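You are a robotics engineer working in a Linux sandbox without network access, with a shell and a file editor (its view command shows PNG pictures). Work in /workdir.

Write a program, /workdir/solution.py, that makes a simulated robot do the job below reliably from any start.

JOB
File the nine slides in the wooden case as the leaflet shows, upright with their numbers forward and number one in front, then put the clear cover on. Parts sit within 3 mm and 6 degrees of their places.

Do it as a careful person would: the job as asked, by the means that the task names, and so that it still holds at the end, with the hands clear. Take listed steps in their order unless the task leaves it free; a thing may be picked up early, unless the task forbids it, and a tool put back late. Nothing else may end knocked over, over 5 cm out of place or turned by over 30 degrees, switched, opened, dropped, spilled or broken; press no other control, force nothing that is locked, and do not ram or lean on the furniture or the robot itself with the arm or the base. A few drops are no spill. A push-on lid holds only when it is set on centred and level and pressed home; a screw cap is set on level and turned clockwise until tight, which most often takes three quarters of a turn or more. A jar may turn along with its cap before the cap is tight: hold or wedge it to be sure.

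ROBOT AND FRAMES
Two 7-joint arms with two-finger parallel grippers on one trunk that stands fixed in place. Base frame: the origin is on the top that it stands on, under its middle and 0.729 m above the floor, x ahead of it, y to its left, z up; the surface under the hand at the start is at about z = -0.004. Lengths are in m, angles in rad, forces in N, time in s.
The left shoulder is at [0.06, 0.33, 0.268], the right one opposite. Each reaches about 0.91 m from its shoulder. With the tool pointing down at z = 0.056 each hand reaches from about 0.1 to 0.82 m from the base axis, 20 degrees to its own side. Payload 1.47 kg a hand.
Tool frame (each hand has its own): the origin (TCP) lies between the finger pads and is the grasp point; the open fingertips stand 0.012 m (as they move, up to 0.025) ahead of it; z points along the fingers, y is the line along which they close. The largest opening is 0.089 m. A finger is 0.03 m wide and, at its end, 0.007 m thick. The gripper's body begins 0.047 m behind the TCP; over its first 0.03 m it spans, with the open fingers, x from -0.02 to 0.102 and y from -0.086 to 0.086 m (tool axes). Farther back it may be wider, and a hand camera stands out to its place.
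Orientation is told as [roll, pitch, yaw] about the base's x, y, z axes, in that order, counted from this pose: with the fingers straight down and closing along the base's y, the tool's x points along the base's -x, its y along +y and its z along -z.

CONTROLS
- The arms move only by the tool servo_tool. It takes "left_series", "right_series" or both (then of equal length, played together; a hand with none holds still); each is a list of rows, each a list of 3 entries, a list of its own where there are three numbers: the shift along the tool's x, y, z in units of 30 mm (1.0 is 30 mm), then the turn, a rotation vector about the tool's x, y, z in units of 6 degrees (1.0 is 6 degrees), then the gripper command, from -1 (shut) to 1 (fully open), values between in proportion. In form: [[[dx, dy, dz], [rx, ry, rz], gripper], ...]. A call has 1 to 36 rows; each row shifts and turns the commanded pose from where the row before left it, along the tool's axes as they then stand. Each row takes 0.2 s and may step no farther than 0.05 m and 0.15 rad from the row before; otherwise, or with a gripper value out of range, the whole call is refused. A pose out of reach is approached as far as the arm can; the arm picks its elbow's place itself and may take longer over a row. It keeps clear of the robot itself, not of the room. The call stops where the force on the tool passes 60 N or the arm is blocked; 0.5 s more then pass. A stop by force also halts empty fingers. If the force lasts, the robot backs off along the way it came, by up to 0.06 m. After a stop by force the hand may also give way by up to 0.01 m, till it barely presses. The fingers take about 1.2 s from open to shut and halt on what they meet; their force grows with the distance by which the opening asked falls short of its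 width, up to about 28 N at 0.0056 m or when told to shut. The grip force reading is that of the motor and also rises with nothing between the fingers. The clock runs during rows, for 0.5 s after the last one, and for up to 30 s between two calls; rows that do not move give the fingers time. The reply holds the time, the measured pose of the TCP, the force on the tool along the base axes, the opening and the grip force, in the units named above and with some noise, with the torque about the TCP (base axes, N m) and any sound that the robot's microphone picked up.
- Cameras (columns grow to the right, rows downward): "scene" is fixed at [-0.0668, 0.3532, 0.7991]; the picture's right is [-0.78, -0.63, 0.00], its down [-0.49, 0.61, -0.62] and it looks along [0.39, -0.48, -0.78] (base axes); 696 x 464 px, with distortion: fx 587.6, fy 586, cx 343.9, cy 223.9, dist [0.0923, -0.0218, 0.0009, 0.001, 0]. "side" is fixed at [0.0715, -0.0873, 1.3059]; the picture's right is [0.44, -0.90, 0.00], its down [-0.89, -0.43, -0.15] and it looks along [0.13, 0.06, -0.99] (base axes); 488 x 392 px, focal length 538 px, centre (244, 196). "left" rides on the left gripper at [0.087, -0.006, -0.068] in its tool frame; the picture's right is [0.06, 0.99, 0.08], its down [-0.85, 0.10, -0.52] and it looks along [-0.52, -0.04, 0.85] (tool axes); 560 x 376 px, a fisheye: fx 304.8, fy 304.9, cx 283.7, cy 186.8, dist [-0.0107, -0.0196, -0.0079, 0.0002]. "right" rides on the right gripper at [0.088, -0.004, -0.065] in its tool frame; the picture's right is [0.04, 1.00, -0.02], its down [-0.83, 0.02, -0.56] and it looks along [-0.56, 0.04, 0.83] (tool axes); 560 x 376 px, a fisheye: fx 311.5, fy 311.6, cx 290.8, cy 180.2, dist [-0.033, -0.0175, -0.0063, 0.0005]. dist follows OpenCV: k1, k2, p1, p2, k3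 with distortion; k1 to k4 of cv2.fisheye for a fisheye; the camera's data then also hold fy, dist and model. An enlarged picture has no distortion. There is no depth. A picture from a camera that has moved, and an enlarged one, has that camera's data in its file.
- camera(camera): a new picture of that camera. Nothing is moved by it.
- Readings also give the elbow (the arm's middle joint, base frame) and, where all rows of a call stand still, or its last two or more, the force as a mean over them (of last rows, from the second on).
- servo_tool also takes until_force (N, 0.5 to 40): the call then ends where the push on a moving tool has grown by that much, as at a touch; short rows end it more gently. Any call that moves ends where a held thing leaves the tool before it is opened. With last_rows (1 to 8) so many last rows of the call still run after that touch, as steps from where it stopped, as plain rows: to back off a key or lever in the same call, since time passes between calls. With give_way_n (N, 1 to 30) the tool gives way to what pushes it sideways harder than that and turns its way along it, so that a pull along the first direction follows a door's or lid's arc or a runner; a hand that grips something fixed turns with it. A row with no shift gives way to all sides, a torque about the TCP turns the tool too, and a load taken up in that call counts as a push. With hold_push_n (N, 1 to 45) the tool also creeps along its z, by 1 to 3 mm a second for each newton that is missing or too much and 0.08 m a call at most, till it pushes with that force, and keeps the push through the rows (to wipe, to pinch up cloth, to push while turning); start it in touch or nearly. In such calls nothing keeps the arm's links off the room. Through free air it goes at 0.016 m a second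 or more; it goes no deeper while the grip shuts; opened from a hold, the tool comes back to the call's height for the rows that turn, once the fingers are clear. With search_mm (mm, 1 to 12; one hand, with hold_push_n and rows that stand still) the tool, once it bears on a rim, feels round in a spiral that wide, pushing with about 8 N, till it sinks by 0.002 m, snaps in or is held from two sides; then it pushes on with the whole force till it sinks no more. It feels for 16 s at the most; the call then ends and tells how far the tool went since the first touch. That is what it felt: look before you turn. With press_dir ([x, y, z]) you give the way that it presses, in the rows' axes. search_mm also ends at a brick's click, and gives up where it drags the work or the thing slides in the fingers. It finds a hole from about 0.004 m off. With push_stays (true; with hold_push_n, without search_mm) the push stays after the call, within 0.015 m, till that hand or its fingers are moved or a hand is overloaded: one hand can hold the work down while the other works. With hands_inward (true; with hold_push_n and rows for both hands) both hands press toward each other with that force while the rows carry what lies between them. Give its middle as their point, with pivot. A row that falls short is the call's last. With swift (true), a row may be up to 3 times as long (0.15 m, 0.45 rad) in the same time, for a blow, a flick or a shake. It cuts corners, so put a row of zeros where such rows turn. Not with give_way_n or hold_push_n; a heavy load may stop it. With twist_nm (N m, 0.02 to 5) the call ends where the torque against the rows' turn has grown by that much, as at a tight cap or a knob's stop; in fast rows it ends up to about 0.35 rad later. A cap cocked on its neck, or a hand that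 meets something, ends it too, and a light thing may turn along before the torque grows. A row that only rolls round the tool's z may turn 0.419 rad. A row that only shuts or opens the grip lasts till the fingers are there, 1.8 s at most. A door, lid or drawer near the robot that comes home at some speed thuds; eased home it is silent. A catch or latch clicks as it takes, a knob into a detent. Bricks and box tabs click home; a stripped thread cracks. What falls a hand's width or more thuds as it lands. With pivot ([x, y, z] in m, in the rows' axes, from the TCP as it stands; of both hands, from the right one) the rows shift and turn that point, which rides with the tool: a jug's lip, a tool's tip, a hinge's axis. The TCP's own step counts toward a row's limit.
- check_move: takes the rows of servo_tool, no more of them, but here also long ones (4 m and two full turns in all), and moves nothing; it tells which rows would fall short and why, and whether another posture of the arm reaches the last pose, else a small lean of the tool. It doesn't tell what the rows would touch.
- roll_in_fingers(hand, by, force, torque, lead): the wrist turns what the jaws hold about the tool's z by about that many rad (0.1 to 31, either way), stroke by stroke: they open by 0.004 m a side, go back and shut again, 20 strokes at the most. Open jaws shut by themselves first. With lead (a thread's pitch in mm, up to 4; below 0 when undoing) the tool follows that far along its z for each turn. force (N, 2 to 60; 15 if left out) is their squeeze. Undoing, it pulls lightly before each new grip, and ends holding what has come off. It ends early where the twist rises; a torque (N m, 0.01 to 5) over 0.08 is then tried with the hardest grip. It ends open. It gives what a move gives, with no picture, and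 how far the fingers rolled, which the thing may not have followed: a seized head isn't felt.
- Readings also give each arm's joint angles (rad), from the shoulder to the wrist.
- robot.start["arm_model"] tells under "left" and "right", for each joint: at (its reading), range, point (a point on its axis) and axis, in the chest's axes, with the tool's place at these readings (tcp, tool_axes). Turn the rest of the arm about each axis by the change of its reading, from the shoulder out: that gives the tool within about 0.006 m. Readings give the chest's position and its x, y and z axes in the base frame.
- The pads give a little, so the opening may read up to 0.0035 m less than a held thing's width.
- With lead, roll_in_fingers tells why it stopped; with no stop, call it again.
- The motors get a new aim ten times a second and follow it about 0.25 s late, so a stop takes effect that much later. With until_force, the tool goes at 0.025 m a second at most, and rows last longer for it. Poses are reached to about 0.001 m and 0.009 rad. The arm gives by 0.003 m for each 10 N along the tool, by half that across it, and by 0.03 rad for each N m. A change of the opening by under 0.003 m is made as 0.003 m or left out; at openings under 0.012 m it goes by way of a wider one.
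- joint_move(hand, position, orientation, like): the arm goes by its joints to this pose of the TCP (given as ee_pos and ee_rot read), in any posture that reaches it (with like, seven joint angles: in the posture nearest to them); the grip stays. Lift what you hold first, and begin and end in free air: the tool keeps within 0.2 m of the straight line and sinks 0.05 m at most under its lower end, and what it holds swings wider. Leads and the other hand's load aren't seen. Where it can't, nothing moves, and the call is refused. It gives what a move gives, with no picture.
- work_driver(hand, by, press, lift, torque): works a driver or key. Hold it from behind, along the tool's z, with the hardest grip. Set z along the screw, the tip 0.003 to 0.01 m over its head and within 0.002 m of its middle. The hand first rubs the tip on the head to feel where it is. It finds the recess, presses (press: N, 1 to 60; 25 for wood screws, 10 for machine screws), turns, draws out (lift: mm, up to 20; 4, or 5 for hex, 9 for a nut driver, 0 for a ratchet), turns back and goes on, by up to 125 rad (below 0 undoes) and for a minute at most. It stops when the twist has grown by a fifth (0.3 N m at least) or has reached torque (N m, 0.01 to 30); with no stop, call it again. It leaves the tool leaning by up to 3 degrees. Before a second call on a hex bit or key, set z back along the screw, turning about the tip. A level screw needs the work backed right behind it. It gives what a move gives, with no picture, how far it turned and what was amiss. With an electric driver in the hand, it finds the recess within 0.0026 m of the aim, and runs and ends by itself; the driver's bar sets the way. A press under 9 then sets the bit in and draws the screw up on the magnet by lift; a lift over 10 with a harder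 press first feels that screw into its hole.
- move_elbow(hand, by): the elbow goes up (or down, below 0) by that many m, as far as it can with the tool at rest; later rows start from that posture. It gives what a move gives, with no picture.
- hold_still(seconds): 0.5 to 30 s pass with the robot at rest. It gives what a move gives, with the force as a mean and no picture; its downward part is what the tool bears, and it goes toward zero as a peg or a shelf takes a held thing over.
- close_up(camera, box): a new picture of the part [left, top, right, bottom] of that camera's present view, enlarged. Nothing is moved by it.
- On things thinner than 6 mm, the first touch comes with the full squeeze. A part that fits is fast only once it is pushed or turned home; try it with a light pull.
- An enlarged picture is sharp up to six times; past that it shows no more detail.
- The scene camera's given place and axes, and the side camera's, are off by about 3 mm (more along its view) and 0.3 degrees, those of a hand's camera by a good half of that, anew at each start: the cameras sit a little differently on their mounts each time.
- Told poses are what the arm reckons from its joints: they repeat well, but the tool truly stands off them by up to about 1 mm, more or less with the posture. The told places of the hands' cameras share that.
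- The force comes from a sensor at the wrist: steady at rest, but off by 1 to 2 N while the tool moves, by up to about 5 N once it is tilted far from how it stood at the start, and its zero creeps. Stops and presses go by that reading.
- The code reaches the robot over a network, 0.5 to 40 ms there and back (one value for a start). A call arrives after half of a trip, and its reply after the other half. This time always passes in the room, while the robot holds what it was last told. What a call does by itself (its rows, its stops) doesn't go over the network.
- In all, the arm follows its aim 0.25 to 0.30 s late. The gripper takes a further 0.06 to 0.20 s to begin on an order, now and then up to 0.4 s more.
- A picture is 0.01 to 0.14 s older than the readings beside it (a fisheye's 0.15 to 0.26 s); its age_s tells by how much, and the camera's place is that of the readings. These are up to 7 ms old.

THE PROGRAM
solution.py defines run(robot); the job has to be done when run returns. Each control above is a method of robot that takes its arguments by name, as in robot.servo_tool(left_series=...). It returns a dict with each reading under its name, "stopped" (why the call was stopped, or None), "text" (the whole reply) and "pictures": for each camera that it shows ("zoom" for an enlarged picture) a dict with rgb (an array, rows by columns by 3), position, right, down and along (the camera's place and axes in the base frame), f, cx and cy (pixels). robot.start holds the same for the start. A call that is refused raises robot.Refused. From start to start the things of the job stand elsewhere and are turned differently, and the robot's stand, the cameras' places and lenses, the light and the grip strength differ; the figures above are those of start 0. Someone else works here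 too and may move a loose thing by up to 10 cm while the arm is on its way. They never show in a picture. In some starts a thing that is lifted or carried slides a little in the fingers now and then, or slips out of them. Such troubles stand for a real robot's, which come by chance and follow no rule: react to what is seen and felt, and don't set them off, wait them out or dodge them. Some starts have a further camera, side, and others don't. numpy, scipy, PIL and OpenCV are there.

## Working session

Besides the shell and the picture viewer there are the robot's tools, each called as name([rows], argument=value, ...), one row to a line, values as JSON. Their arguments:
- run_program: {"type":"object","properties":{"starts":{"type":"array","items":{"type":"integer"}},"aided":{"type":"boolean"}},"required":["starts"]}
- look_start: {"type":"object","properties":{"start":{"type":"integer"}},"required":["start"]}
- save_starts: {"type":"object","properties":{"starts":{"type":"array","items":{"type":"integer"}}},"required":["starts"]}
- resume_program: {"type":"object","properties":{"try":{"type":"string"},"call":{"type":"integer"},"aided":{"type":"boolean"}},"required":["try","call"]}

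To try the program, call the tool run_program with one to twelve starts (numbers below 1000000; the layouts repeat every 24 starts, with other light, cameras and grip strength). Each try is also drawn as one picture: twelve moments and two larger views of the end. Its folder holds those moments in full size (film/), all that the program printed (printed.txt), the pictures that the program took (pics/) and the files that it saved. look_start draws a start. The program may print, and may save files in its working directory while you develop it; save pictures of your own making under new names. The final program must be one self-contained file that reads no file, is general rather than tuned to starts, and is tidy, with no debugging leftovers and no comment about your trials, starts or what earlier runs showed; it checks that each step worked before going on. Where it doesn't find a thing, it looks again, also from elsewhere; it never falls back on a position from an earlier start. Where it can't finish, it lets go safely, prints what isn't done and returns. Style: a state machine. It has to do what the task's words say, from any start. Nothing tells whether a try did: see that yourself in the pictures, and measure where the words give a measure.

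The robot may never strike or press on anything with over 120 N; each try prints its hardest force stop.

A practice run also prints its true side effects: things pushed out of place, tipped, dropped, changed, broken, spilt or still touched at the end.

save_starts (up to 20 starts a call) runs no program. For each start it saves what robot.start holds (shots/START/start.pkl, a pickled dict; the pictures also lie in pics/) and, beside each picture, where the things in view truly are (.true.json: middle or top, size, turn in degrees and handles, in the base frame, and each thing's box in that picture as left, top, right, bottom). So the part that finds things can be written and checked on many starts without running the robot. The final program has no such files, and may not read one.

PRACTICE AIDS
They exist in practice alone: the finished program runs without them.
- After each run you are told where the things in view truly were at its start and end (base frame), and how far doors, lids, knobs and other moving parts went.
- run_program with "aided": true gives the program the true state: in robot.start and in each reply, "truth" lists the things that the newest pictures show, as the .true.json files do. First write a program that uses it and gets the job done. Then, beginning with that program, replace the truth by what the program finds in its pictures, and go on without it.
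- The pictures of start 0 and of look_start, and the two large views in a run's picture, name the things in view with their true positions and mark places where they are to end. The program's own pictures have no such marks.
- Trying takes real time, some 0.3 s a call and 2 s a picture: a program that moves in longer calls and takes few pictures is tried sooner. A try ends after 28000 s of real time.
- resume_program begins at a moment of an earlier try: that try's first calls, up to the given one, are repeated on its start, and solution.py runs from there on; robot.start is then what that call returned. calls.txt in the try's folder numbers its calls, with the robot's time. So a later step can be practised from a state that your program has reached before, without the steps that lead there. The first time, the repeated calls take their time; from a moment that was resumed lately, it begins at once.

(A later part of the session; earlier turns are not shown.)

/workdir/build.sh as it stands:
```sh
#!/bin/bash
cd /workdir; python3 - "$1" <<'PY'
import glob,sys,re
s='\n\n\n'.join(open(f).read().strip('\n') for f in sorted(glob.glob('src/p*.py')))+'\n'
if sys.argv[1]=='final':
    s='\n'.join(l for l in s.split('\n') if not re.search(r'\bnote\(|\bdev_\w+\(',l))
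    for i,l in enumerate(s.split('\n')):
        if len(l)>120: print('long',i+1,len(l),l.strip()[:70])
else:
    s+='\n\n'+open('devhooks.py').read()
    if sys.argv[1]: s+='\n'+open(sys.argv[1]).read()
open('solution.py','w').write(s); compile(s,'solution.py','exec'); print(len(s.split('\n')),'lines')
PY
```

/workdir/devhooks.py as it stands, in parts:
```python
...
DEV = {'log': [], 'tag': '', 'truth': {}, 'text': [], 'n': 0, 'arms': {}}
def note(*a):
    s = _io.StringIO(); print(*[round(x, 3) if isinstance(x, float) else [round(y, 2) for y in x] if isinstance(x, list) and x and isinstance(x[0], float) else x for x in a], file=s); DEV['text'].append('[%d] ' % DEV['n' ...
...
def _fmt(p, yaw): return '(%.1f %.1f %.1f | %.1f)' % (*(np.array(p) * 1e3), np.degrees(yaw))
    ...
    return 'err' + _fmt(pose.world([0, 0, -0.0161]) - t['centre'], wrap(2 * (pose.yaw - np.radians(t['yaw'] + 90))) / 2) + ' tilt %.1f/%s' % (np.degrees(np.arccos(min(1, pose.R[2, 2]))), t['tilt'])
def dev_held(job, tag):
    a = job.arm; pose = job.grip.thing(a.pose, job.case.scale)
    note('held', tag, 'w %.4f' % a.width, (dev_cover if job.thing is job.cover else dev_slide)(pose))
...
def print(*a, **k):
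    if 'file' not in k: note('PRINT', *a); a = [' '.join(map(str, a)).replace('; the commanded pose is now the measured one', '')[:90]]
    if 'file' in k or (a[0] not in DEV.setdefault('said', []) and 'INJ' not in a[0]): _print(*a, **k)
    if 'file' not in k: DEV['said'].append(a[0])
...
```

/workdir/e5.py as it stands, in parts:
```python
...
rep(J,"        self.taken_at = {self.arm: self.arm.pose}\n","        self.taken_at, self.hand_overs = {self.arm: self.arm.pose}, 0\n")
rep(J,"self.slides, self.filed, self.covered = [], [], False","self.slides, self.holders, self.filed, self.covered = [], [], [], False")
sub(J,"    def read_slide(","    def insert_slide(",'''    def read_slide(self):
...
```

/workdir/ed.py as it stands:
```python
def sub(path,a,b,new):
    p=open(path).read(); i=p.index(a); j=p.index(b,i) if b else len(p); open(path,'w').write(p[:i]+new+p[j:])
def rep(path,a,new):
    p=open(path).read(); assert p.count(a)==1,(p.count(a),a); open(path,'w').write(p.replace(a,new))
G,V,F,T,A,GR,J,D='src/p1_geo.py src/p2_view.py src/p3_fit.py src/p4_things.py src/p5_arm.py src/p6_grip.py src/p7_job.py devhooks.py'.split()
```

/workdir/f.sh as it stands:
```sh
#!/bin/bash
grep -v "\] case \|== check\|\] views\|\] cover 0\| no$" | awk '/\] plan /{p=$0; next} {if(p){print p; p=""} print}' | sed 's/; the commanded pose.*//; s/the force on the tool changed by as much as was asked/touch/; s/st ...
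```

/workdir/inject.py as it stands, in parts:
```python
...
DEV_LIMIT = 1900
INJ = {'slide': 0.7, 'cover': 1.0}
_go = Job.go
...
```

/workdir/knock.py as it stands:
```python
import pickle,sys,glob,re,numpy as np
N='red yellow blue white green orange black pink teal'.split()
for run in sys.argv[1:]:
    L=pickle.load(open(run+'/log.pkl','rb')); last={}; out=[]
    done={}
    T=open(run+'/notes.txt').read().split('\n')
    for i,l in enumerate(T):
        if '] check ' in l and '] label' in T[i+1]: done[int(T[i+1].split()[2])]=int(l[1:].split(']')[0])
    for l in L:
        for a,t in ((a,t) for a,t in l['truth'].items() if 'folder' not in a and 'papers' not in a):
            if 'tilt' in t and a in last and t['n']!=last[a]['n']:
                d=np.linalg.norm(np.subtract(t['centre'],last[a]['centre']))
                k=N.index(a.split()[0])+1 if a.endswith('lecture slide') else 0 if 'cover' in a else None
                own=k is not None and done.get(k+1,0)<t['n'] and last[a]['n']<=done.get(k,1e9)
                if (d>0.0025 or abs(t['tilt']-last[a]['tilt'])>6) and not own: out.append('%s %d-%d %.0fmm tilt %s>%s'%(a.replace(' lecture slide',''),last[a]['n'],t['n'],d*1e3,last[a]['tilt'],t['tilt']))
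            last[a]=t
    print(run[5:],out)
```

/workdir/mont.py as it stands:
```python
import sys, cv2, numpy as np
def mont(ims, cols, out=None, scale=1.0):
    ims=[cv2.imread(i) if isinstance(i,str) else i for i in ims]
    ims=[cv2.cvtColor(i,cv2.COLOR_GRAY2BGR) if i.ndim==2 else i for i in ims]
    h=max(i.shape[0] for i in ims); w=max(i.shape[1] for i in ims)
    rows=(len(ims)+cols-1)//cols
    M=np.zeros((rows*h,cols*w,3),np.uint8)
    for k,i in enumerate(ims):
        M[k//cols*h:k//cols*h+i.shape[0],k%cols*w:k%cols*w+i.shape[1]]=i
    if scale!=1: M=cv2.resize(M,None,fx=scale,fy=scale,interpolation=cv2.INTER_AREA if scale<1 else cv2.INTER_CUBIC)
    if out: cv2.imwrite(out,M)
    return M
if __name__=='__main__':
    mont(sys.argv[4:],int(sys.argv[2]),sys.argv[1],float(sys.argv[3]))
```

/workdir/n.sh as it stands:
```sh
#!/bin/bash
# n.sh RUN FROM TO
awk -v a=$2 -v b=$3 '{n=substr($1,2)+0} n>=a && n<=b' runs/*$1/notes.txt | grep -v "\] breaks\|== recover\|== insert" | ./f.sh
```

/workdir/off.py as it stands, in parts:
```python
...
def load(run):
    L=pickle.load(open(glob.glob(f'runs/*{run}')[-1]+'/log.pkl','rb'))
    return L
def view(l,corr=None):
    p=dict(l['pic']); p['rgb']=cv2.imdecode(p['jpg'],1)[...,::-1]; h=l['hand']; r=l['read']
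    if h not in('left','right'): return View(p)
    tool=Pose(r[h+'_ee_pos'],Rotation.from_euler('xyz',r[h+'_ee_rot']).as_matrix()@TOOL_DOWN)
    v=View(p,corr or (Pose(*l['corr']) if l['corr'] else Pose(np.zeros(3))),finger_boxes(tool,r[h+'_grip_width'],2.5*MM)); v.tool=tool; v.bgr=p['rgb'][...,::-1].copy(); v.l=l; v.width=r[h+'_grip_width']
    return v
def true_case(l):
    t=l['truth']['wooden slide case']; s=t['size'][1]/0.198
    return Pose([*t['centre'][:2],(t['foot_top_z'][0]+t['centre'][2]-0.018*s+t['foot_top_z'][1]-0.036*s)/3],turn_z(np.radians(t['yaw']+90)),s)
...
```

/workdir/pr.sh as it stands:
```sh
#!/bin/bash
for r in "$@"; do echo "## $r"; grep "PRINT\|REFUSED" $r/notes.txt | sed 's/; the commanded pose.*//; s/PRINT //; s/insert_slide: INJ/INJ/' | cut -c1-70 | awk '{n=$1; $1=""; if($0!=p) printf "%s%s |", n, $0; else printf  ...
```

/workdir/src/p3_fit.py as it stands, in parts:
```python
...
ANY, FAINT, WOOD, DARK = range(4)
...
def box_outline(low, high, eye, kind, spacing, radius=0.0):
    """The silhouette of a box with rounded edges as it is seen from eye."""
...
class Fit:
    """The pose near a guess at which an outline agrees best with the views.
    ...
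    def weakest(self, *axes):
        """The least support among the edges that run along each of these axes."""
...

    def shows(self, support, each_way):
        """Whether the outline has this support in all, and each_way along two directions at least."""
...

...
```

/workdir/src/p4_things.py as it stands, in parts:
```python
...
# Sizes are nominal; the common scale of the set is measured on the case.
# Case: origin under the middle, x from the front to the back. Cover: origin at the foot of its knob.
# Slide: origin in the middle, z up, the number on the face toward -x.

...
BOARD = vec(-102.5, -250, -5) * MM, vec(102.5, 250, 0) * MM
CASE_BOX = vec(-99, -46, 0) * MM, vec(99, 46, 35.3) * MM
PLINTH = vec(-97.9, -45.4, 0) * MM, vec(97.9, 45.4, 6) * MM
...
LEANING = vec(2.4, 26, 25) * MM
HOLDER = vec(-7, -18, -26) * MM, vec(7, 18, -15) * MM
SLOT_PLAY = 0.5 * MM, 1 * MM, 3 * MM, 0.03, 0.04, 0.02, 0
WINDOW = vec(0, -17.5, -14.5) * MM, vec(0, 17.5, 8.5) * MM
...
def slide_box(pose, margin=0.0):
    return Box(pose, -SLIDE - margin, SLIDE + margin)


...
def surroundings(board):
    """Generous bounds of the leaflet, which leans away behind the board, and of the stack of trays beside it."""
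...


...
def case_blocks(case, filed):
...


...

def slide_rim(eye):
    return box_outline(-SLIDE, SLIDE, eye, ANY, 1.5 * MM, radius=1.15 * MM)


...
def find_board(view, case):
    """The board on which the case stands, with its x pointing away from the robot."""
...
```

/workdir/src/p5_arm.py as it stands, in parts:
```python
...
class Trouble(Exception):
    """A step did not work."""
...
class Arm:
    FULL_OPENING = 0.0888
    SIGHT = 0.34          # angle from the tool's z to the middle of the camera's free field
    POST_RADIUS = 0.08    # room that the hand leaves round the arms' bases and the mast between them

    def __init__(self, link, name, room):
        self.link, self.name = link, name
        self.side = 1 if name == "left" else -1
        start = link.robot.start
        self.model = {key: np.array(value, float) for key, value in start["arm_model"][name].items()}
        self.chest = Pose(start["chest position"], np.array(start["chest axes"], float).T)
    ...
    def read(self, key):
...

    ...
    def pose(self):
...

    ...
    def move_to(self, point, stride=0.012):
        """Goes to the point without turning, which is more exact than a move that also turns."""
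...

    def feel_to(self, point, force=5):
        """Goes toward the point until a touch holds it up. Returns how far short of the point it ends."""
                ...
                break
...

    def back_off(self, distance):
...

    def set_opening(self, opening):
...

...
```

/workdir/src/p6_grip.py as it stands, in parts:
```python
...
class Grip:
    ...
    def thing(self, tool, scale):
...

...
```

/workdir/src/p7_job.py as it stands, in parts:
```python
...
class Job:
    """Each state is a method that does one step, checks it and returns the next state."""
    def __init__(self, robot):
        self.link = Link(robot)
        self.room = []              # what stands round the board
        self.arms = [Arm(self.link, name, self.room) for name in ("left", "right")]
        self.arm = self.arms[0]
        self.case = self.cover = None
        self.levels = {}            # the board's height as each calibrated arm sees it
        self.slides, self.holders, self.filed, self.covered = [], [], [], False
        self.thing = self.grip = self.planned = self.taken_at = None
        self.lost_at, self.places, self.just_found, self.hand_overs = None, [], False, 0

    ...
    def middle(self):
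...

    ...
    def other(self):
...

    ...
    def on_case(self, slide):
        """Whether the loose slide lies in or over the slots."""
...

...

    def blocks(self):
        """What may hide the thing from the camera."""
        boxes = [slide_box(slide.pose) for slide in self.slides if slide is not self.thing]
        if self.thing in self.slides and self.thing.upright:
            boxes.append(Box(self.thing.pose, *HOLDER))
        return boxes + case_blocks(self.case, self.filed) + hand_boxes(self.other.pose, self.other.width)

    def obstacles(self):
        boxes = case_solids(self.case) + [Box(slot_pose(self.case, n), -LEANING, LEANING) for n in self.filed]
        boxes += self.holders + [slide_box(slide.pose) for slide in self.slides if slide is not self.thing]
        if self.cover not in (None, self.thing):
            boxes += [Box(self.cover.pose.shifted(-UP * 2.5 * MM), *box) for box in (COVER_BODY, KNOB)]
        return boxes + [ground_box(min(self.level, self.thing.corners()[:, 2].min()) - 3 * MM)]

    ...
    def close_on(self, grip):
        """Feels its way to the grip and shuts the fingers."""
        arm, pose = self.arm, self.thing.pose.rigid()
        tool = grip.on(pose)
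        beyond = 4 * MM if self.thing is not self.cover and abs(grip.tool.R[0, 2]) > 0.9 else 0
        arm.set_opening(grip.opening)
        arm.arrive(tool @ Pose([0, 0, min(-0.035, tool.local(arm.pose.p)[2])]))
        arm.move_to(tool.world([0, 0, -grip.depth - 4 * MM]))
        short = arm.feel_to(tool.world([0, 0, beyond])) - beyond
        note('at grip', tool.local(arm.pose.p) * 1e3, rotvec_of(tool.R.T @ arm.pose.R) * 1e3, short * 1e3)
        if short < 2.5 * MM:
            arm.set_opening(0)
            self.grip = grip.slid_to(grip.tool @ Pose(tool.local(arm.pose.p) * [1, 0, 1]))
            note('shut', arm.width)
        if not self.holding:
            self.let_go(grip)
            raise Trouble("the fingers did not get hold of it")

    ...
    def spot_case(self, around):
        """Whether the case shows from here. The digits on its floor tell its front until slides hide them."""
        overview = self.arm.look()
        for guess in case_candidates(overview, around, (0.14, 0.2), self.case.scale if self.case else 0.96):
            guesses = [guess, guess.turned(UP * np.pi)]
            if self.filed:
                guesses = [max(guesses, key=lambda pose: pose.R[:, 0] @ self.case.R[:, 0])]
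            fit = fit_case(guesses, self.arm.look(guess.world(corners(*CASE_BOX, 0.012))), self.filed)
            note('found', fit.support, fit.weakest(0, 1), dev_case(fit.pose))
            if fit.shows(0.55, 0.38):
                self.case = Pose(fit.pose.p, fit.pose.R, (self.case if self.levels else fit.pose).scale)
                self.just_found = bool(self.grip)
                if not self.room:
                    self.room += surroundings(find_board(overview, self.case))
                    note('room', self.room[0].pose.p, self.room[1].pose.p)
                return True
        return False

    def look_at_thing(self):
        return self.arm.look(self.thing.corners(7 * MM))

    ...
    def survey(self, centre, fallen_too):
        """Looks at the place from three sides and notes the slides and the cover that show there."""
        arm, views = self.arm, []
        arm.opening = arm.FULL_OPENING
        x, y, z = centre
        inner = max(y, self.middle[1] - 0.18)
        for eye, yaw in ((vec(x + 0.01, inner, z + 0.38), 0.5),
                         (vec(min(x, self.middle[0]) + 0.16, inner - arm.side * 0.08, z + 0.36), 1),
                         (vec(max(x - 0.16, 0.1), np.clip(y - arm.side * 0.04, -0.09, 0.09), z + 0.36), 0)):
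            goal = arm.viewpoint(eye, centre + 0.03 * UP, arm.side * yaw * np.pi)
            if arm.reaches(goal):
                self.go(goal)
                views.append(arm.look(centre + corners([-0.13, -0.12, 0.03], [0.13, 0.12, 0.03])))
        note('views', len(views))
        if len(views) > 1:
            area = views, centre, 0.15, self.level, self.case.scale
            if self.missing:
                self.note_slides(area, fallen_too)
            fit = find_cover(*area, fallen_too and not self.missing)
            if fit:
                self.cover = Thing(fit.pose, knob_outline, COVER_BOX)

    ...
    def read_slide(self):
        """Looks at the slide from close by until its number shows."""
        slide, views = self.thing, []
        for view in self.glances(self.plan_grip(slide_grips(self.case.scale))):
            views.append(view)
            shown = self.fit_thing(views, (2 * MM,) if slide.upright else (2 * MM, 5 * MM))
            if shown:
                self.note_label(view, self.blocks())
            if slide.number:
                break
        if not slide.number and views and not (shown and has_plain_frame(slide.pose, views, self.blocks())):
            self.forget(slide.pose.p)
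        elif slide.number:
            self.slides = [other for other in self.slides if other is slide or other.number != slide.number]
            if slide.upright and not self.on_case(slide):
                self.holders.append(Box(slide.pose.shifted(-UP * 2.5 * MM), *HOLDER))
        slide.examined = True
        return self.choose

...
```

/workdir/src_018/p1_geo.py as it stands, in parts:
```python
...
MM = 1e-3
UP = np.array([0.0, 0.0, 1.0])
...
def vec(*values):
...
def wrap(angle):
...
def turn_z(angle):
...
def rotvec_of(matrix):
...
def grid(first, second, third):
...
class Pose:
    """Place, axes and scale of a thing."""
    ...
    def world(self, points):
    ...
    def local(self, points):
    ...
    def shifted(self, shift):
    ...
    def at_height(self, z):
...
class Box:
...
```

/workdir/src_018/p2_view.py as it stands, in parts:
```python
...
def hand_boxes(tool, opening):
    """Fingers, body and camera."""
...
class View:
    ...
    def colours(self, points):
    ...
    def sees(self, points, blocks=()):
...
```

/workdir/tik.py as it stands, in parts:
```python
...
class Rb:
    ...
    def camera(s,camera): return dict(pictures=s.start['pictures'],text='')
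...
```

View /workdir/v/a.png

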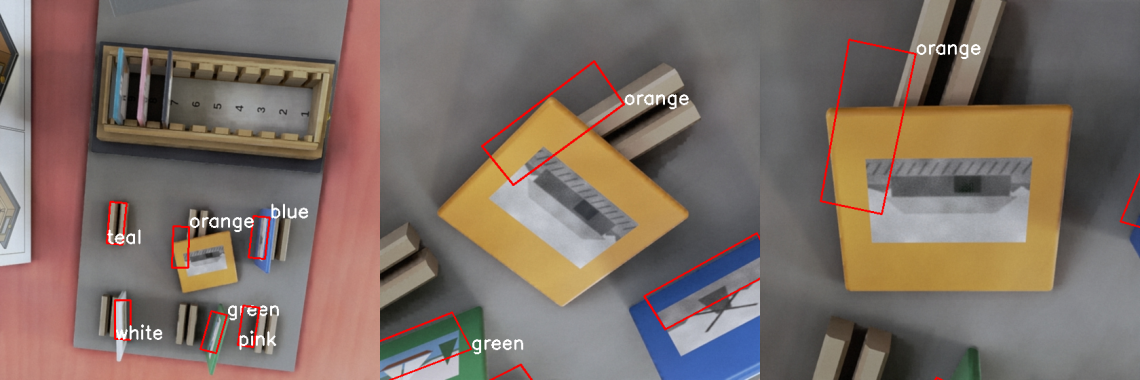

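```bash
cd /workdir && cat > t17.py <<'EOF'
exec(open('off.py').read())
ims=[]
for run in sorted(glob.glob('runs/018_*'))[:8]:
    L=load(run[5:]); l=[l for l in L if l['tag']=='find_case'][0]; case=true_case(l); t=[k['truth'].get('slide sorting board') for k in L if 'slide sorting board' in k['truth']][0]
    B=Pose([*t['centre'][:2],case.p[2]],turn_z(np.radians(t['yaw']+90)),case.scale); print(run[-7:],t['size'],round(case.scale,3),B.local(case.p))
    pts=B.world(grid(-np.arange(-120,120)*MM,-np.arange(-270,270)*MM,[0.01])); im=view(l).colours(pts)
    for k in [k for k in L if k['tag']=='survey'][0:6:3]:
        v=view(k); s=v.sees(pts); im[s]=v.colours(pts)[s]
    im=(im[...,::-1]*255).astype(np.uint8).copy()
    for x in (-70,0,70):
        for y in (125,205,-200): cv2.circle(im,(270-y,120-x),2,(0,0,255),-1)
    ims.append(im)
cv2.imwrite('v/a.png',np.vstack([np.hstack(ims[i:i+2]) for i in range(0,8,2)]))
EOF
python3 t17.py
```

```text
start25 [0.482, 0.198, 0.016] 0.965 [0.   0.02 0.  ]
start31 [0.48, 0.197, 0.016] 0.96 [-0.    0.03  0.  ]
start32 [0.467, 0.192, 0.016] 0.934 [0.   0.02 0.  ]
start33 [0.484, 0.198, 0.016] 0.97 [0.   0.02 0.  ]
start35 [0.474, 0.194, 0.016] 0.949 [-0.  0.  0.]
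start37 [0.483, 0.198, 0.016] 0.965 [-0.    0.02  0.  ]
start39 [0.475, 0.195, 0.016] 0.949 [-0.    0.03  0.  ]
start42 [0.468, 0.192, 0.016] 0.934 [0.   0.01 0.  ]
```

View /workdir/v/a.png

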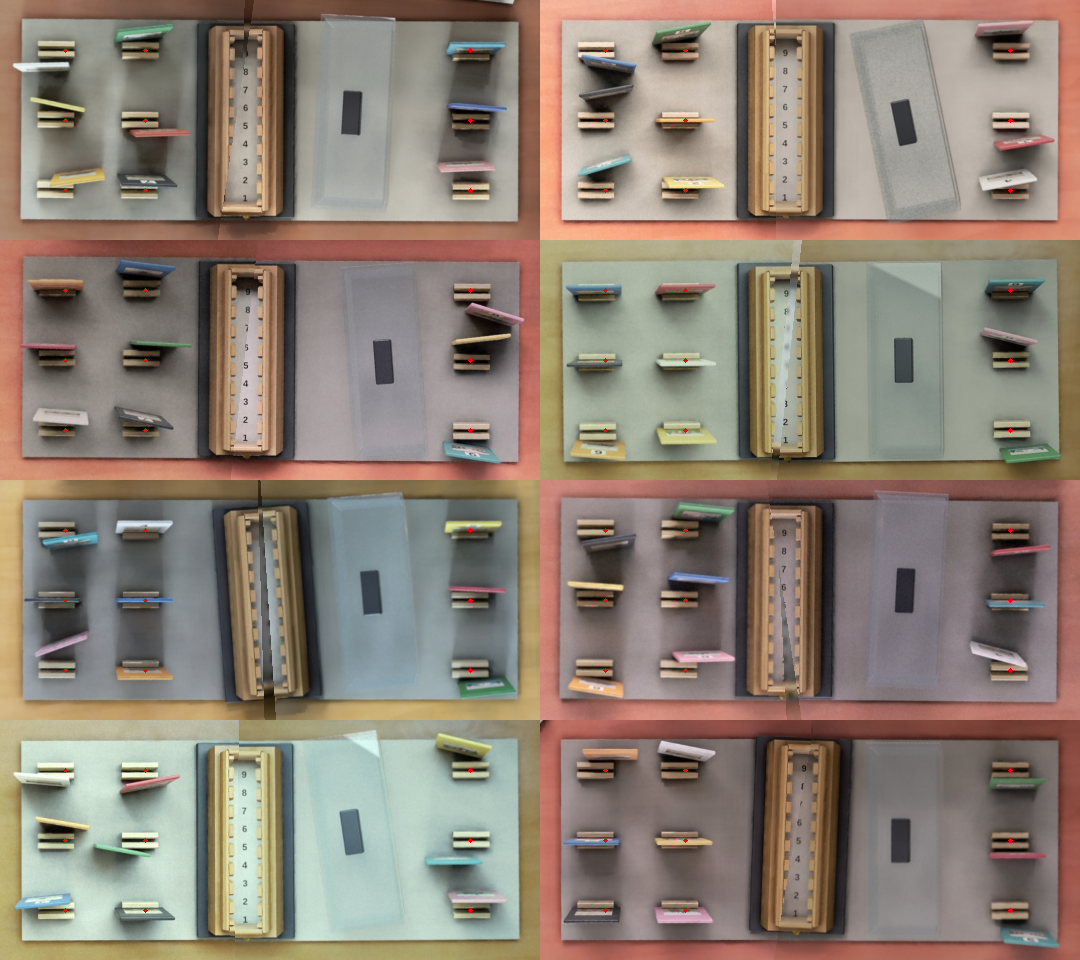

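```bash
cd /workdir && cat > e6.py <<'EOF'
from ed import *
rep(T,"HOLDER = vec(-7, -18, -26) * MM, vec(7, 18, -15) * MM\n","")
rep(T,"CASE_BOX = ","""HOLDERS = [(vec(x - 8.5, y - 18, 0) * MM, vec(x + 8.5, y + 18, 11) * MM)
           for x in (-70, 0, 70) for y in (-201, 131, 214)]
CASE_BOX = """)
rep(T,"# Case: origin under the middle, x from the front to the back. Cover: origin at the foot of its knob.\n","# Board: origin in the middle of its top. Case: origin under the middle. Their x runs from front to back.\n# Cover: origin at the foot of its knob.\n")
rep(T,"def slide_rim(eye):",'''def board_outline(eye):
    return np.vstack([box_outline(*box, eye, ANY, 4 * MM) for box in (BOARD, *HOLDERS)])


def slide_rim(eye):''')
rep(J,"self.slides, self.holders, self.filed, self.covered = [], [], [], False","self.slides, self.filed, self.covered = [], [], False")
rep(J,"self.case = self.cover = None","self.board = self.case = self.cover = None")
rep(J,'''            if slide.upright and not self.on_case(slide):
                self.holders.append(Box(slide.pose.shifted(-UP * 2.5 * MM), *HOLDER))
''','')
sub(J,"    def blocks(self):","    def obstacles",'''    def neighbours(self):
        """The board's holders and the other loose slides."""
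        return ([Box(self.board, *holder) for holder in HOLDERS]
                + [slide_box(slide.pose) for slide in self.slides if slide is not self.thing])

    def blocks(self):
        """What may hide the thing from the camera."""
        return self.neighbours() + case_blocks(self.case, self.filed) + hand_boxes(self.other.pose, self.other.width)

''')
rep(J,"        boxes += self.holders + [slide_box(slide.pose) for slide in self.slides if slide is not self.thing]\n","        boxes += self.neighbours()\n")
rep(J,'''                if not self.room:
                    self.room += surroundings(find_board(overview, self.case))
''','''                if not self.board:
                    self.board = find_board(overview, self.case)
                    self.room += surroundings(self.board)
''')
rep(J,'''            area = views, centre''','''            self.measure_board(views)
            area = views, centre''')
rep(J,'''    def look_at_thing(self):''','''    def measure_board(self, views):
        guess = Pose(self.board.p, self.board.R, self.case.scale).at_height(self.level)
        fit = Fit(guess, board_outline, views, [0.007, 0.009, 0, 0, 0, 0.02, 0], [Box(self.case, *CASE_BOX)])
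        note('board', fit.support, fit.weakest(0, 1), dev_board(guess), dev_board(fit.pose))
        self.board = fit.pose if fit.shows(0.3, 0.25) else guess

    def look_at_thing(self):''')
rep(J,'''        short = arm.feel_to(tool.world([0, 0, beyond])) - beyond
''','''        unloaded = arm.force
        short = arm.feel_to(tool.world([0, 0, beyond])) - beyond
''')
rep(J,'''        if short < 2.5 * MM:
            arm.set_opening(0)''','''        if short < 2.5 * MM:
            if beyond:
                arm.back_off(1 * MM + arm.GIVE * max(0, (unloaded - arm.force) @ tool.R[:, 2]))
                note('eased', tool.local(arm.pose.p) * 1e3, arm.force - unloaded)
            arm.set_opening(0)''')
rep(J,"note('shut', arm.width)","note('shut', arm.width, arm.force - unloaded)")
rep(J,"rotvec_of(tool.R.T @ arm.pose.R) * 1e3, short * 1e3)","arm.force - unloaded, short * 1e3)")
rep(J,'''        """Feels its way to the grip and shuts the fingers."""''','''        """Feels its way to the grip and shuts the fingers. Beside a lying slide they feel for the ground
        and then ease off, since they reach out as they shut and would drag the board along."""''')
rep(A,"    SIGHT = 0.34 ","    GIVE = 0.3 * MM       # along the tool, for each newton\n    SIGHT = 0.34 ")
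rep(D,"def dev_held(",'''def dev_board(pose):
    t = DEV['truth'].get('slide sorting board')
    if not t: return _fmt(pose.p, pose.yaw)
    return 'err' + _fmt(pose.world([0, 0, 0.003]) - t['centre'], wrap(pose.yaw - np.radians(t['yaw'] + 90)))
def dev_held(''')
EOF
python3 e6.py && ./build.sh final && cat > t18.py <<'EOF'
exec(open('off.py').read())
for run in sorted(glob.glob('runs/01[78]_*')):
    L=load(run[5:]); l=[l for l in L if l['tag']=='find_case'][0]; case=true_case(l); t=[k['truth'].get('slide sorting board') for k in L if 'slide sorting board' in k['truth']][0]
    b=find_board(view(l),case); s=''
    S=[k for k in L if k['tag']=='survey']
    for ks in (S[:3],S[3:6]):
        t0=time.time(); f=Fit(b,board_outline,[view(k) for k in ks],[0.007, 0.009, 0, 0, 0, 0.02, 0],[Box(case,*CASE_BOX)]); b=f.pose
        s+=' | %.2f %.2f %s %.1f'%(f.support,f.weakest(0,1),((b.p-t['centre'])[:2]*1e3).round(1),np.degrees(b.yaw)-t['yaw']-90)
    print(run[-7:],s)
EOF
python3 t18.py
```

```text
1778 lines
_start0  | 0.42 0.42 [-0.4  1.9] -0.4 | 0.55 0.52 [ 0.5 -0.7] -0.4
start10  | 0.49 0.49 [-0.7 -0.7] 0.2 | 0.59 0.59 [-1.   0.6] 0.3
start14  | 0.52 0.53 [-0.4  1.4] -0.1 | 0.54 0.48 [-0.6 -1. ] -0.1
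start17  | 0.57 0.57 [-0.6  0.7] -0.4 | 0.63 0.60 [-0.9 -0.5] -0.2
_start2  | 0.53 0.47 [ 0.2 -1.3] 0.4 | 0.62 0.60 [0.9 0.2] 0.3
start20  | 0.50 0.50 [-0.3 -0.6] 0.3 | 0.58 0.57 [-0.9 -1.4] 0.3
start21  | 0.53 0.50 [-1.3  0.8] -0.3 | 0.64 0.64 [ 0.2 -0.2] -0.3
_start5  | 0.51 0.48 [-1.1 -0.8] 0.5 | 0.52 0.48 [-1.5 -0.9] 0.6
start25  | 0.53 0.50 [-0.4  0.8] -0.4 | 0.64 0.58 [-0.3 -0.5] -0.2
start31  | 0.58 0.59 [0.  0.2] -0.1 | 0.61 0.60 [ 0.5 -0.2] -0.2
start32  | 0.50 0.47 [ 1.5 -0.7] -0.4 | 0.62 0.61 [ 0.3 -0.7] -0.4
start33  | 0.46 0.44 [ 0.2 -0.9] 0.5 | 0.58 0.56 [-1.5 -0.6] 0.7
start35  | 0.55 0.51 [ 0.5 -0.3] 0.0 | 0.56 0.54 [0.7 0.5] 0.0
start37  | 0.46 0.47 [0.3 1.6] -0.6 | 0.62 0.61 [0.3 0.6] -0.6
start39  | 0.53 0.53 [0.6 0.2] 0.2 | 0.56 0.54 [-0.8 -0.8] 0.4
start42  | 0.51 0.50 [0. 1.] 0.1 | 0.47 0.45 [-0.6  0.4] -0.1
start43  | 0.53 0.51 [ 1.4 -0.7] -0.1 | 0.59 0.58 [-0.1 -1.4] 0.1
start47  | 0.48 0.48 [0.4 0.5] 0.3 | 0.60 0.57 [ 0.3 -0.2] 0.2
```

```bash
cd /workdir && python3 - <<'EOF'
s=open('inject.py').read().replace("'slide': 0.7, 'cover': 1.0","'slide': 0.3, 'cover': 0.5")
s+='''
_rise = Job.rise
def _dropping_rise(self, extra=0.0):
    if self.grip and DEV['tag'] == 'take_slide':
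        if not hasattr(self, '_rng'):
            self._rng, self._done = np.random.default_rng(int(abs(self.case.p[0]) * 1e7)), set()
        key = ('lift', self.thing.number)
        if key not in self._done:
            self._done.add(key)
            if self._rng.random() < 0.5:
                self._done.add(self.thing.number)
                arm, h = self.arm, self._rng.uniform(0.015, 0.05)
                arm.move_to(arm.pose.p + h * UP); arm.set_opening(self.grip.width + 0.004); arm.back_off(0.02); arm.set_opening(0)
                raise Trouble('INJ lift %s %.0f' % (key[1], h * 1e3))
    return _rise(self, extra)
Job.rise = _dropping_rise
'''
open('inject2.py','w').write(s)
EOF
./build.sh inject2.py
```

```text
1931 lines
```

run_program(starts=[7,15,1,13], aided=true)

```text
start 7: the program ran to its end; ended at 1152 s after 773 calls; force stops 0; side effects: none; picture: runs/025_start7/film.png
truly, at the start (base frame, m): wooden slide case middle [0.286, 0.089, 0.015], turned -93.0 degrees; red lecture slide middle [0.255, -0.134, 0.021], turned 96.0 degrees; yellow lecture slide middle [0.234, 0.184, 0.021], turned 87.0 degrees; blue lecture slide middle [0.347, 0.254, 0.021], turned -103.0 degrees; white lecture slide middle [0.222, -0.117, 0.021], turned 97.0 degrees; green lecture slide middle [0.372, 0.188, 0.021], turned -83.0 degrees; orange lecture slide middle [0.292, 0.189, 0.021], turned 87.0 degrees; black lecture slide middle [0.321, 0.257, 0.021], turned 97.0 degrees; pink lecture slide middle [0.36, -0.121, 0.021], turned 90.0 degrees; teal lecture slide middle [0.255, 0.263, 0.021], turned 103.0 degrees; clear slide cover middle [0.28, -0.029, 0.023], turned -81.0 degrees; disc player play key middle [0.594, 0.31,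 0.032], slid to -0.0 (shut 0.0, open 0.002); folded glasses middle [0.645, 0.429, 0.054], turned -61.0 degrees; pocket diary middle [0.4, 0.453, -0.001], turned -92.0 degrees; disc player lid middle [0.648, 0.43, 0.027], turned to -0.0 degrees (shut 0.0, open 75.0); disc player middle [0.652, 0.389, 0.011], turned -89.0 degrees
truly, at the end (base frame, m): wooden slide case middle [0.286, 0.09, 0.015], turned -94.0 degrees; red lecture slide middle [0.217, 0.094, 0.032], turned -93.0 degrees; yellow lecture slide middle [0.235, 0.092, 0.032], turned -94.0 degrees; blue lecture slide middle [0.252, 0.091, 0.032], turned -94.0 degrees; white lecture slide middle [0.269, 0.091, 0.032], turned -94.0 degrees; green lecture slide middle [0.286, 0.089, 0.032], turned -94.0 degrees; orange lecture slide middle [0.304, 0.089, 0.032], turned -93.0 degrees; black lecture slide middle [0.321, 0.088, 0.032], turned -93.0 degrees; pink lecture slide middle [0.338, 0.087, 0.032], turned -94.0 degrees; teal lecture slide middle [0.356, 0.085, 0.032], turned -94.0 degrees; clear slide cover middle [0.286, 0.09, 0.048], turned -94.0 degrees; blue folder middle [0.567, -0.363, 0.244], turned -90.0 degrees; stack of papers middle [0.567, -0.361, 0.23], turned -90.0 degrees; black folder middle [0.569, -0.359, 0.217], turned -91.0 degrees; stack of papers middle [0.567, -0.36, 0.204], turned -92.0 degrees; black folder middle [0.567, -0.359, 0.19], turned -92.0 degrees
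truly, parts that move: disc player play key slides from 0 (shut) to 2 (open) mm: -0 at the start, -0 to -0 on the way, -0 at the end; disc player lid turns from 0 (shut) to 75 (open) degrees: -0 at the start, -0 to -0 on the way, -0 at the end; radio aerial tip slides from 0 (shut) to 170 (open) mm: 0 at the start, 0 to 0 on the way, 0 at the end
filed [9, 8, 7, 6, 5, 4, 3, 2, 1] covered True calls 773

start 15: the program ran to its end; ended at 2610 s after 1789 calls; force stops 0; side effects: none; picture: runs/025_start15/film.png
truly, at the start (base frame, m): wooden slide case middle [0.314, -0.106, 0.013], turned -93.0 degrees; red lecture slide middle [0.37, -0.014, 0.02], turned 98.0 degrees; yellow lecture slide middle [0.39, -0.314, 0.02], turned 73.0 degrees; blue lecture slide middle [0.268, 0.086, 0.02], turned 93.0 degrees; white lecture slide middle [0.379, 0.081, 0.02], turned 82.0 degrees; green lecture slide middle [0.311, 0.014, 0.02], turned -103.0 degrees; orange lecture slide middle [0.338, 0.065, 0.02], turned 78.0 degrees; black lecture slide middle [0.252, -0.004, 0.02], turned -93.0 degrees; pink lecture slide middle [0.253, -0.319, 0.02], turned -93.0 degrees; teal lecture slide middle [0.287, -0.299, 0.02], turned -93.0 degrees; clear slide cover middle [0.318, -0.213, 0.022], turned 95.0 degrees; blue folder middle [0.573, -0.565, 0.245], turned -91.0 degrees; stack of papers middle [0.574, -0.562, 0.232], turned -92.0 degrees; black folder middle [0.575, -0.56, 0.219], turned -92.0 degrees; stack of papers middle [0.574, -0.562, 0.206], turned -94.0 degrees; black folder middle [0.574, -0.56, 0.193], turned -93.0 degrees
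truly, at the end (base frame, m): wooden slide case middle [0.314, -0.1, 0.013], turned -93.0 degrees; red lecture slide middle [0.369, -0.007, 0.02], turned 98.0 degrees; yellow lecture slide middle [0.39, -0.307, 0.02], turned 73.0 degrees; blue lecture slide middle [0.268, 0.092, 0.02], turned 93.0 degrees; white lecture slide middle [0.366, -0.103, 0.03], turned -93.0 degrees; green lecture slide middle [0.311, 0.021, 0.02], turned -103.0 degrees; orange lecture slide middle [0.337, 0.071, 0.02], turned 78.0 degrees; black lecture slide middle [0.252, 0.003, 0.02], turned -93.0 degrees; pink lecture slide middle [0.276, -0.315, 0.003], turned -91.0 degrees; teal lecture slide middle [0.382, -0.103, 0.03], turned -93.0 degrees; clear slide cover middle [0.318, -0.207, 0.022], turned 95.0 degrees; blue folder middle [0.573, -0.565, 0.245], turned -91.0 degrees; stack of papers middle [0.574, -0.562, 0.232], turned -92.0 degrees; black folder middle [0.575, -0.56, 0.219], turned -92.0 degrees; stack of papers middle [0.574, -0.562, 0.206], turned -94.0 degrees; black folder middle [0.574, -0.56, 0.193], turned -93.0 degrees
truly, parts that move: disc player play key slides from 0 (shut) to 2 (open) mm: -0 at the start, -0 to -0 on the way, -0 at the end; radio tuning dial turns from 0 (shut) to 280 (open) degrees: 35 at the start, 35 to 35 on the way, 35 at the end; radio volume dial turns from 0 (shut) to 240 (open) degrees: 0 at the start, 0 to 0 on the way, 0 at the end; radio power switch slides from 0 (shut) to 14 (open) mm: 0 at the start, 0 to 0 on the way, 0 at the end; radio aerial tip slides from 0 (shut) to 170 (open) mm: 0 at the start, 0 to 0 on the way, 0 at the end; radio aerial turns from 0 (shut) to 115 (open) degrees: -0 at the start, -0 to -0 on the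 way, -0 at the end
take_slide: stopped in row 5 (right hand): the held thing left the tool
take_slide: the fingers did not get hold of it
take_slide: it is no longer where it was
hand_over: stopped in row 15 (right hand): the held thing left the tool
search: joint_move was refused: it found no way there; nothing moved
check_slide: slide 8 does not stand in its slot
insert_slide: stopped in row 3 (right hand): the held thing left the tool
Not done: these slides are not filed: 1 2 3 4 5 6 7 8
Not done: the cover is not on the case.
filed [9] covered False calls 1789

start 1: the program ran to its end; ended at 1760 s after 1186 calls; force stops 0; side effects: none; picture: runs/025_start1/film.png
truly, at the start (base frame, m): wooden slide case middle [0.296, -0.029, 0.02], turned -88.0 degrees; red lecture slide middle [0.282, 0.057, 0.026], turned -86.0 degrees; yellow lecture slide middle [0.304, 0.149, 0.026], turned -100.0 degrees; blue lecture slide middle [0.315, -0.247, 0.026], turned 87.0 degrees; white lecture slide middle [0.338, 0.165, 0.026], turned 93.0 degrees; green lecture slide middle [0.373, 0.076, 0.026], turned 98.0 degrees; orange lecture slide middle [0.239, 0.13, 0.026], turned -80.0 degrees; black lecture slide middle [0.238, 0.068, 0.026], turned 91.0 degrees; pink lecture slide middle [0.261, -0.239, 0.026], turned -86.0 degrees; teal lecture slide middle [0.37, -0.244, 0.026], turned 92.0 degrees; clear slide cover middle [0.306, -0.137, 0.028], turned 89.0 degrees; lecture slide leaflet middle [0.533, -0.083, 0.129], turned -95.0 degrees; disc player play key middle [0.601, 0.209, 0.037], slid to -0.0 (shut 0.0, open 0.002); pocket diary middle [0.456, 0.29, 0.004], turned -162.0 degrees; black folder middle [0.573, -0.46, 0.22],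 turned -90.0 degrees; stack of papers middle [0.577, -0.463, 0.233], turned -90.0 degrees
truly, at the end (base frame, m): wooden slide case middle [0.307, -0.031, 0.02], turned -90.0 degrees; red lecture slide middle [0.237, -0.031, 0.037], turned -90.0 degrees; yellow lecture slide middle [0.254, -0.031, 0.037], turned -90.0 degrees; blue lecture slide middle [0.273, -0.031, 0.037], turned -90.0 degrees; white lecture slide middle [0.289, -0.031, 0.037], turned -90.0 degrees; green lecture slide middle [0.307, -0.03, 0.037], turned -90.0 degrees; orange lecture slide middle [0.325, -0.031, 0.037], turned -90.0 degrees; black lecture slide middle [0.341, -0.031, 0.037], turned -90.0 degrees; pink lecture slide middle [0.358, -0.031, 0.037], turned -90.0 degrees; teal lecture slide middle [0.377, -0.031, 0.037], turned -90.0 degrees; clear slide cover middle [0.306, -0.03, 0.053], turned 90.0 degrees; blue folder middle [0.577, -0.465, 0.248], turned -89.0 degrees; stack of papers middle [0.577, -0.463, 0.233], turned -90.0 degrees; black folder middle [0.573, -0.46, 0.22], turned -90.0 degrees; stack of papers middle [0.571, -0.464, 0.206], turned -91.0 degrees; black folder middle [0.58, -0.462, 0.193], turned -90.0 degrees
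truly, parts that move: disc player play key slides from 0 (shut) to 2 (open) mm: -0 at the start, -0 to -0 on the way, -0 at the end; radio aerial turns from 0 (shut) to 115 (open) degrees: -0 at the start, -0 to -0 on the way, -0 at the end; radio tuning dial turns from 0 (shut) to 280 (open) degrees: 35 at the start, 35 to 35 on the way, 35 at the end; radio aerial tip slides from 0 (shut) to 170 (open) mm: 0 at the start, 0 to 0 on the way, 0 at the end
insert_slide: the slide did not go into its slot
take_slide: stopped in row 5 (left hand): the held thing left the tool
take_slide: stopped in row 1 (left hand): the held thing left the tool
recover: stopped in row 3 (left hand): the held thing left the tool
take_slide: it is no longer where it was
take_slide: the fingers did not get hold of it
filed [9, 8, 7, 6, 5, 4, 3, 2, 1] covered True calls 1186

start 13: the program ran to its end; ended at 1035 s after 701 calls; force stops 0; side effects: none; picture: runs/025_start13/film.png
truly, at the start (base frame, m): wooden slide case middle [0.294, 0.06, 0.014], turned -95.0 degrees; red lecture slide middle [0.322, -0.165, 0.021], turned -89.0 degrees; yellow lecture slide middle [0.322, 0.238, 0.021], turned 81.0 degrees; blue lecture slide middle [0.321, 0.147, 0.021], turned 79.0 degrees; white lecture slide middle [0.229, -0.137, 0.021], turned 70.0 degrees; green lecture slide middle [0.381, 0.137, 0.021], turned 79.0 degrees; orange lecture slide middle [0.231, 0.246, 0.021], turned 76.0 degrees; black lecture slide middle [0.36, 0.224, 0.021], turned 94.0 degrees; pink lecture slide middle [0.25, 0.148, 0.021], turned 87.0 degrees; teal lecture slide middle [0.274, -0.156, 0.021], turned -95.0 degrees; clear slide cover middle [0.295, -0.061, 0.022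], turned 82.0 degrees; blue folder middle [0.538, -0.42, 0.249], turned -94.0 degrees; stack of papers middle [0.535, -0.416, 0.236], turned -95.0 degrees; black folder middle [0.54, -0.416, 0.223], turned -95.0 degrees; stack of papers middle [0.536, -0.418, 0.209], turned -96.0 degrees; stack of papers middle [0.54, -0.419, 0.15], turned -96.0 degrees
truly, at the end (base frame, m): wooden slide case middle [0.294, 0.061, 0.014], turned -95.0 degrees; red lecture slide middle [0.225, 0.068, 0.031], turned -95.0 degrees; yellow lecture slide middle [0.242, 0.065, 0.031], turned -95.0 degrees; blue lecture slide middle [0.26, 0.063, 0.031], turned -95.0 degrees; white lecture slide middle [0.277, 0.062, 0.031], turned -95.0 degrees; green lecture slide middle [0.294, 0.061, 0.031], turned -95.0 degrees; orange lecture slide middle [0.312, 0.06, 0.031], turned -95.0 degrees; black lecture slide middle [0.329, 0.057, 0.031], turned -95.0 degrees; pink lecture slide middle [0.346, 0.055, 0.031], turned -95.0 degrees; teal lecture slide middle [0.364, 0.055, 0.031], turned -95.0 degrees; clear slide cover middle [0.294, 0.06, 0.048], turned 84.0 degrees; blue folder middle [0.538, -0.42, 0.249], turned -94.0 degrees; stack of papers middle [0.535, -0.416, 0.236], turned -95.0 degrees; black folder middle [0.54, -0.416, 0.223], turned -95.0 degrees; stack of papers middle [0.536, -0.418, 0.209], turned -96.0 degrees; black folder middle [0.541, -0.416, 0.196], turned -95.0 degrees
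take_slide: stopped in row 6 (right hand): the held thing left the tool
filed [9, 8, 7, 6, 5, 4, 3, 2, 1] covered True calls 701
```

```bash
cd /workdir && ./pr.sh runs/025_start15 runs/025_start1 | sed 's/stopped in row [0-9]* (\(.\)[a-z]* hand): the held[a-z ]*/SLIP \1/g; s/the fingers did not get hold of it/nohold/g; s/it is no longer where it was/gone/g'; python3 knock.py runs/025_* | cut -c1-500; ./n.sh 025_start15 76 520 | grep "plan\|PRINT\|at grip\|eased\|shut\|meeting" | cut -c1-110
```

```text
## runs/025_start15
[119] INJ 9 0.4 |[238] take_slide: SLIP r|[293] take_slide: nohold |[306] take_slide: gone |[342] take_slide: nohold |[363][403][450] hand_over: SLIP r|[556] take_slide: INJ lift 8 39 |[560] REFUSED joint_move was refused: it found no way there; nothing m |[560] search: joint_move was refused: it found no way there; nothing m |[626] check_slide: slide 8 does not stand in its slot |[702][769][841][899][937] insert_slide: SLIP r|[998] check_slide: slide 8 does not stand in its slot |[1059][1117][1175][1249][1307][1368][1427][1501][1576][1643][1704][1765][1789] Not done: these slides are not filed: 1 2 3 4 5 6 7 8 |[1789] Not done: the cover is not on the case. |

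## runs/025_start1
[103] INJ 9 0.2 |[208] insert_slide: the slide did not go into its slot |[231][328] take_slide: INJ lift 8 16 |[420] take_slide: INJ lift 7 29 |[505] take_slide: INJ lift 6 43 |[596] take_slide: SLIP l|[689] take_slide: INJ lift 3 23 |[773] take_slide: INJ lift 2 26 |[865] take_slide: INJ lift 1 19 |[902] take_slide: SLIP l|[904] recover: SLIP l|[917] take_slide: gone |[957] take_slide: INJ lift None 33 |[994] take_slide: SLIP l|[1007] take_slide: gone |[1045] take_slide: nohold |[1136] put_cover: INJ cover 0.4 |

025_start1 ['yellow 590-601 17mm tilt 0>75', 'yellow 631-643 2mm tilt 75>90', 'wooden slide case 895-911 4mm tilt 0>0', 'yellow 895-911 4mm tilt 0>3', 'blue 895-911 3mm tilt 0>0', 'white 895-911 4mm tilt 0>2', 'green 895-911 3mm tilt 0>0', 'orange 895-911 3mm tilt 0>0', 'black 895-911 5mm tilt 2>0', 'pink 895-911 4mm tilt 0>1', 'teal 895-911 4mm tilt 0>1', 'slide sorting board 895-911 4mm tilt 0>0', 'wooden slide case 987-1001 7mm tilt 0>0', 'yellow 987-1001 6mm tilt 3>0', 'blue 987-1001 7mm til
025_start13 []
025_start15 ['in tray 286-298 26mm tilt 0>0', 'in tray 353-365 9mm tilt 0>0', 'wooden slide case 393-410 6mm tilt 0>0', 'blue 393-410 6mm tilt 0>0', 'pink 393-410 7mm tilt 0>0', 'slide sorting board 393-410 7mm tilt 0>0', 'in tray 393-405 20mm tilt 0>0', 'teal 659-668 74mm tilt 0>0', 'teal 673-678 234mm tilt 0>15', 'teal 679-684 234mm tilt 15>1', 'teal 685-694 74mm tilt 1>0', 'teal 1206-1215 75mm tilt 0>2', 'teal 1220-1225 235mm tilt 2>16', 'teal 1226-1231 234mm tilt 16>2', 'teal 1232-1241 76mm 
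025_start7 ['blue 241-255 19mm tilt 0>72', 'blue 282-299 2mm tilt 72>88', 'blue 326-340 9mm tilt 88>65']
[79] plan left -0.048 room 16.55 96.172 w 0.003 [ 0. 0. 30.35] lean 0.0 yaw 1.351
[82] plan left -0.036 room 15.88 76.072 w 0.003 [ 0. 0. 30.35] lean 0.008 yaw 1.356
[88] plan left -0.046 room 14.618 44.0 w 0.003 [ 0. 0. 30.35] lean 0.002 yaw 1.436
[91] plan left -0.044 room 19.285 47.687 w 0.003 [ 0. 0. 30.35] lean 0.004 yaw 1.712
[94] plan left -0.039 room 19.283 135.163 w 0.003 [ 0. 0. 30.35] lean 0.007 yaw 1.612
[97] plan right -0.049 room 11.261 104.588 w 0.003 [ 0. 0. 30.35] lean 0.001 yaw -1.612
[102] plan right -0.041 room 11.071 103.764 w 0.003 [ 0. 0. 30.35] lean 0.006 yaw -1.61
[115] at grip [-0.6 0.58 0.17] [ 0.2 0.2 -0.1] 0.847
[116] shut 0.003 [0.1 0.2 0. ]
[119] PRINT insert_slide: INJ 9 0.4
[134] plan left 0.201 room 18.728 136.12 w 0.003 [ 0. 0. 30.35] lean 0.001 yaw 1.517
[139] plan right 0.008 room 18.704 8.672 w 0.003 [ 0. 0. 30.35] lean 0.002 yaw -1.857
[220] plan right -0.011 room 32.113 35.766 w 0.003 [ 0. 0. 30.35] lean 0.026 yaw -1.407
[223] plan right -0.017 room 32.056 36.219 w 0.003 [ 0. 0. 30.35] lean 0.021 yaw -1.41
[236] at grip [-0.51 0.01 -1.24] [0. 0.1 0.1] 1.343
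[237] shut 0.003 [0.1 0. 0.3]
[238] PRINT take_slide: stopped in row 5 (right hand): the held thing left the tool
[253] plan right 2.718 room 2.344 -12.761 w 0.048 [-27.42 17.5 -0. ] lean 0.507 yaw -0.121
[261] plan right 1.1 room 22.678 -18.18 w 0.003 [ 0. 0. 30.35] lean 0.015 yaw -1.643
[269] plan right 0.69 room 4.629 9.354 w 0.048 [-21.95 0. 0. ] lean 0.046 yaw -3.065
[277] plan right 1.858 room 5.082 11.909 w 0.048 [21.95 0. 0. ] lean 0.041 yaw -3.072
[291] at grip [ 0.61 0.77 -3.63] [-0.6 -0.3 0.2] 3.692
[293] PRINT take_slide: the fingers did not get hold of it
[295] plan right 2.035 room 4.509 39.396 w 0.048 [21.95 -8. 0. ] lean 0.037 yaw -1.5
[306] PRINT take_slide: it is no longer where it was
[320] plan right 0.689 room 4.518 9.413 w 0.048 [-21.95 0. 0. ] lean 0.044 yaw -3.141
[326] plan right 1.877 room 4.855 14.984 w 0.048 [21.95 0. 0. ] lean 0.051 yaw 3.137
[340] at grip [ 0.85 -0.2 -3.98] [-0.2 -0.3 1.4] 4.025
[342] PRINT take_slide: the fingers did not get hold of it
[344] plan right 2.045 room 4.437 40.936 w 0.048 [21.95 -8. 0. ] lean 0.043 yaw -1.571
[361] at grip [ -5. 13.67 -42.49] [ 3.7 -3. -34.3] 44.714
[363] PRINT take_slide: the fingers did not get hold of it
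[380] plan right 2.286 room 4.195 65.154 w 0.048 [21.95 0. 8. ] lean 0.065 yaw 0.011
[401] at grip [-0.84 -0.91 -3.99] [-1.2 -1. -0.8] 4.084
[403] PRINT take_slide: the fingers did not get hold of it
[420] plan right -0.011 room 3.587 9.298 w 0.003 [ 0. 0. 30.35] lean 0.006 yaw -1.852
[426] plan right 0.83 room 3.309 38.32 w 0.048 [-21.95 -0. 0. ] lean 0.086 yaw -1.612
[432] plan right 2.007 room 2.625 43.094 w 0.048 [-21.95 -0. 0. ] lean 0.046 yaw -1.602
[446] at grip [-0.22 0.94 0.82] [0.2 0. 0.9] -0.675
[447] eased [ 0.13 -0.05 -0.37] [ 0. -0.1 -0.3]
[448] shut 0.048 [0.2 0. 0.2]
[449] meeting [ 0.33 -0.05 0.13] 0.048 [ 0. 0. 31.95] [ 0.52 -0.31 -0. 2.77 1.3 0.69 -0.55] [ 0.81 -0.13 -0.02
[450] PRINT hand_over: stopped in row 15 (right hand): the held thing left the tool
[467] plan left -0.048 room 3.649 147.391 w 0.003 [ 0. 0. 30.35] lean 0.001 yaw 1.53
[470] plan left 0.01 room 2.421 97.881 w 0.003 [ 0. 0. 30.35] lean 0.001 yaw 1.35
[473] plan left 0.049 room 2.021 77.532 w 0.003 [ 0. 0. 30.35] lean 0.0 yaw 1.355
[479] plan left -0.04 room 3.611 48.175 w 0.003 [ 0. 0. 30.35] lean 0.007 yaw 1.706
[482] plan left 0.736 room 5.076 66.083 w 0.048 [-21.2 0. 5.68] lean 0.124 yaw 1.524
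[485] plan left 1.939 room 2.727 69.888 w 0.048 [-21.95 0. 0. ] lean 0.107 yaw 1.506
[499] at grip [ 0.36 -0.32 2.8 ] [ 1.2 -0.4 2.2] -2.71
[500] eased [-0.18 1.3 2.83] [ 0.5 -0.4 1.1]
[501] shut 0.048 [-0.4 0.3 2.6]
[502] meeting [ 0.33 -0.05 0.13] 0.003 [ 0. 0. 30.35] [ 0.87 -0.09 -0.05 2.57 1.5 0.5 -2.08] [ 0.49 -0.33 0. 2
[514] at grip [-0.7 0.27 -0.36] [ 0. -0.1 -0.2] 0.835
[515] shut 0.003 [ 0.1 -0.1 -0.2]
```

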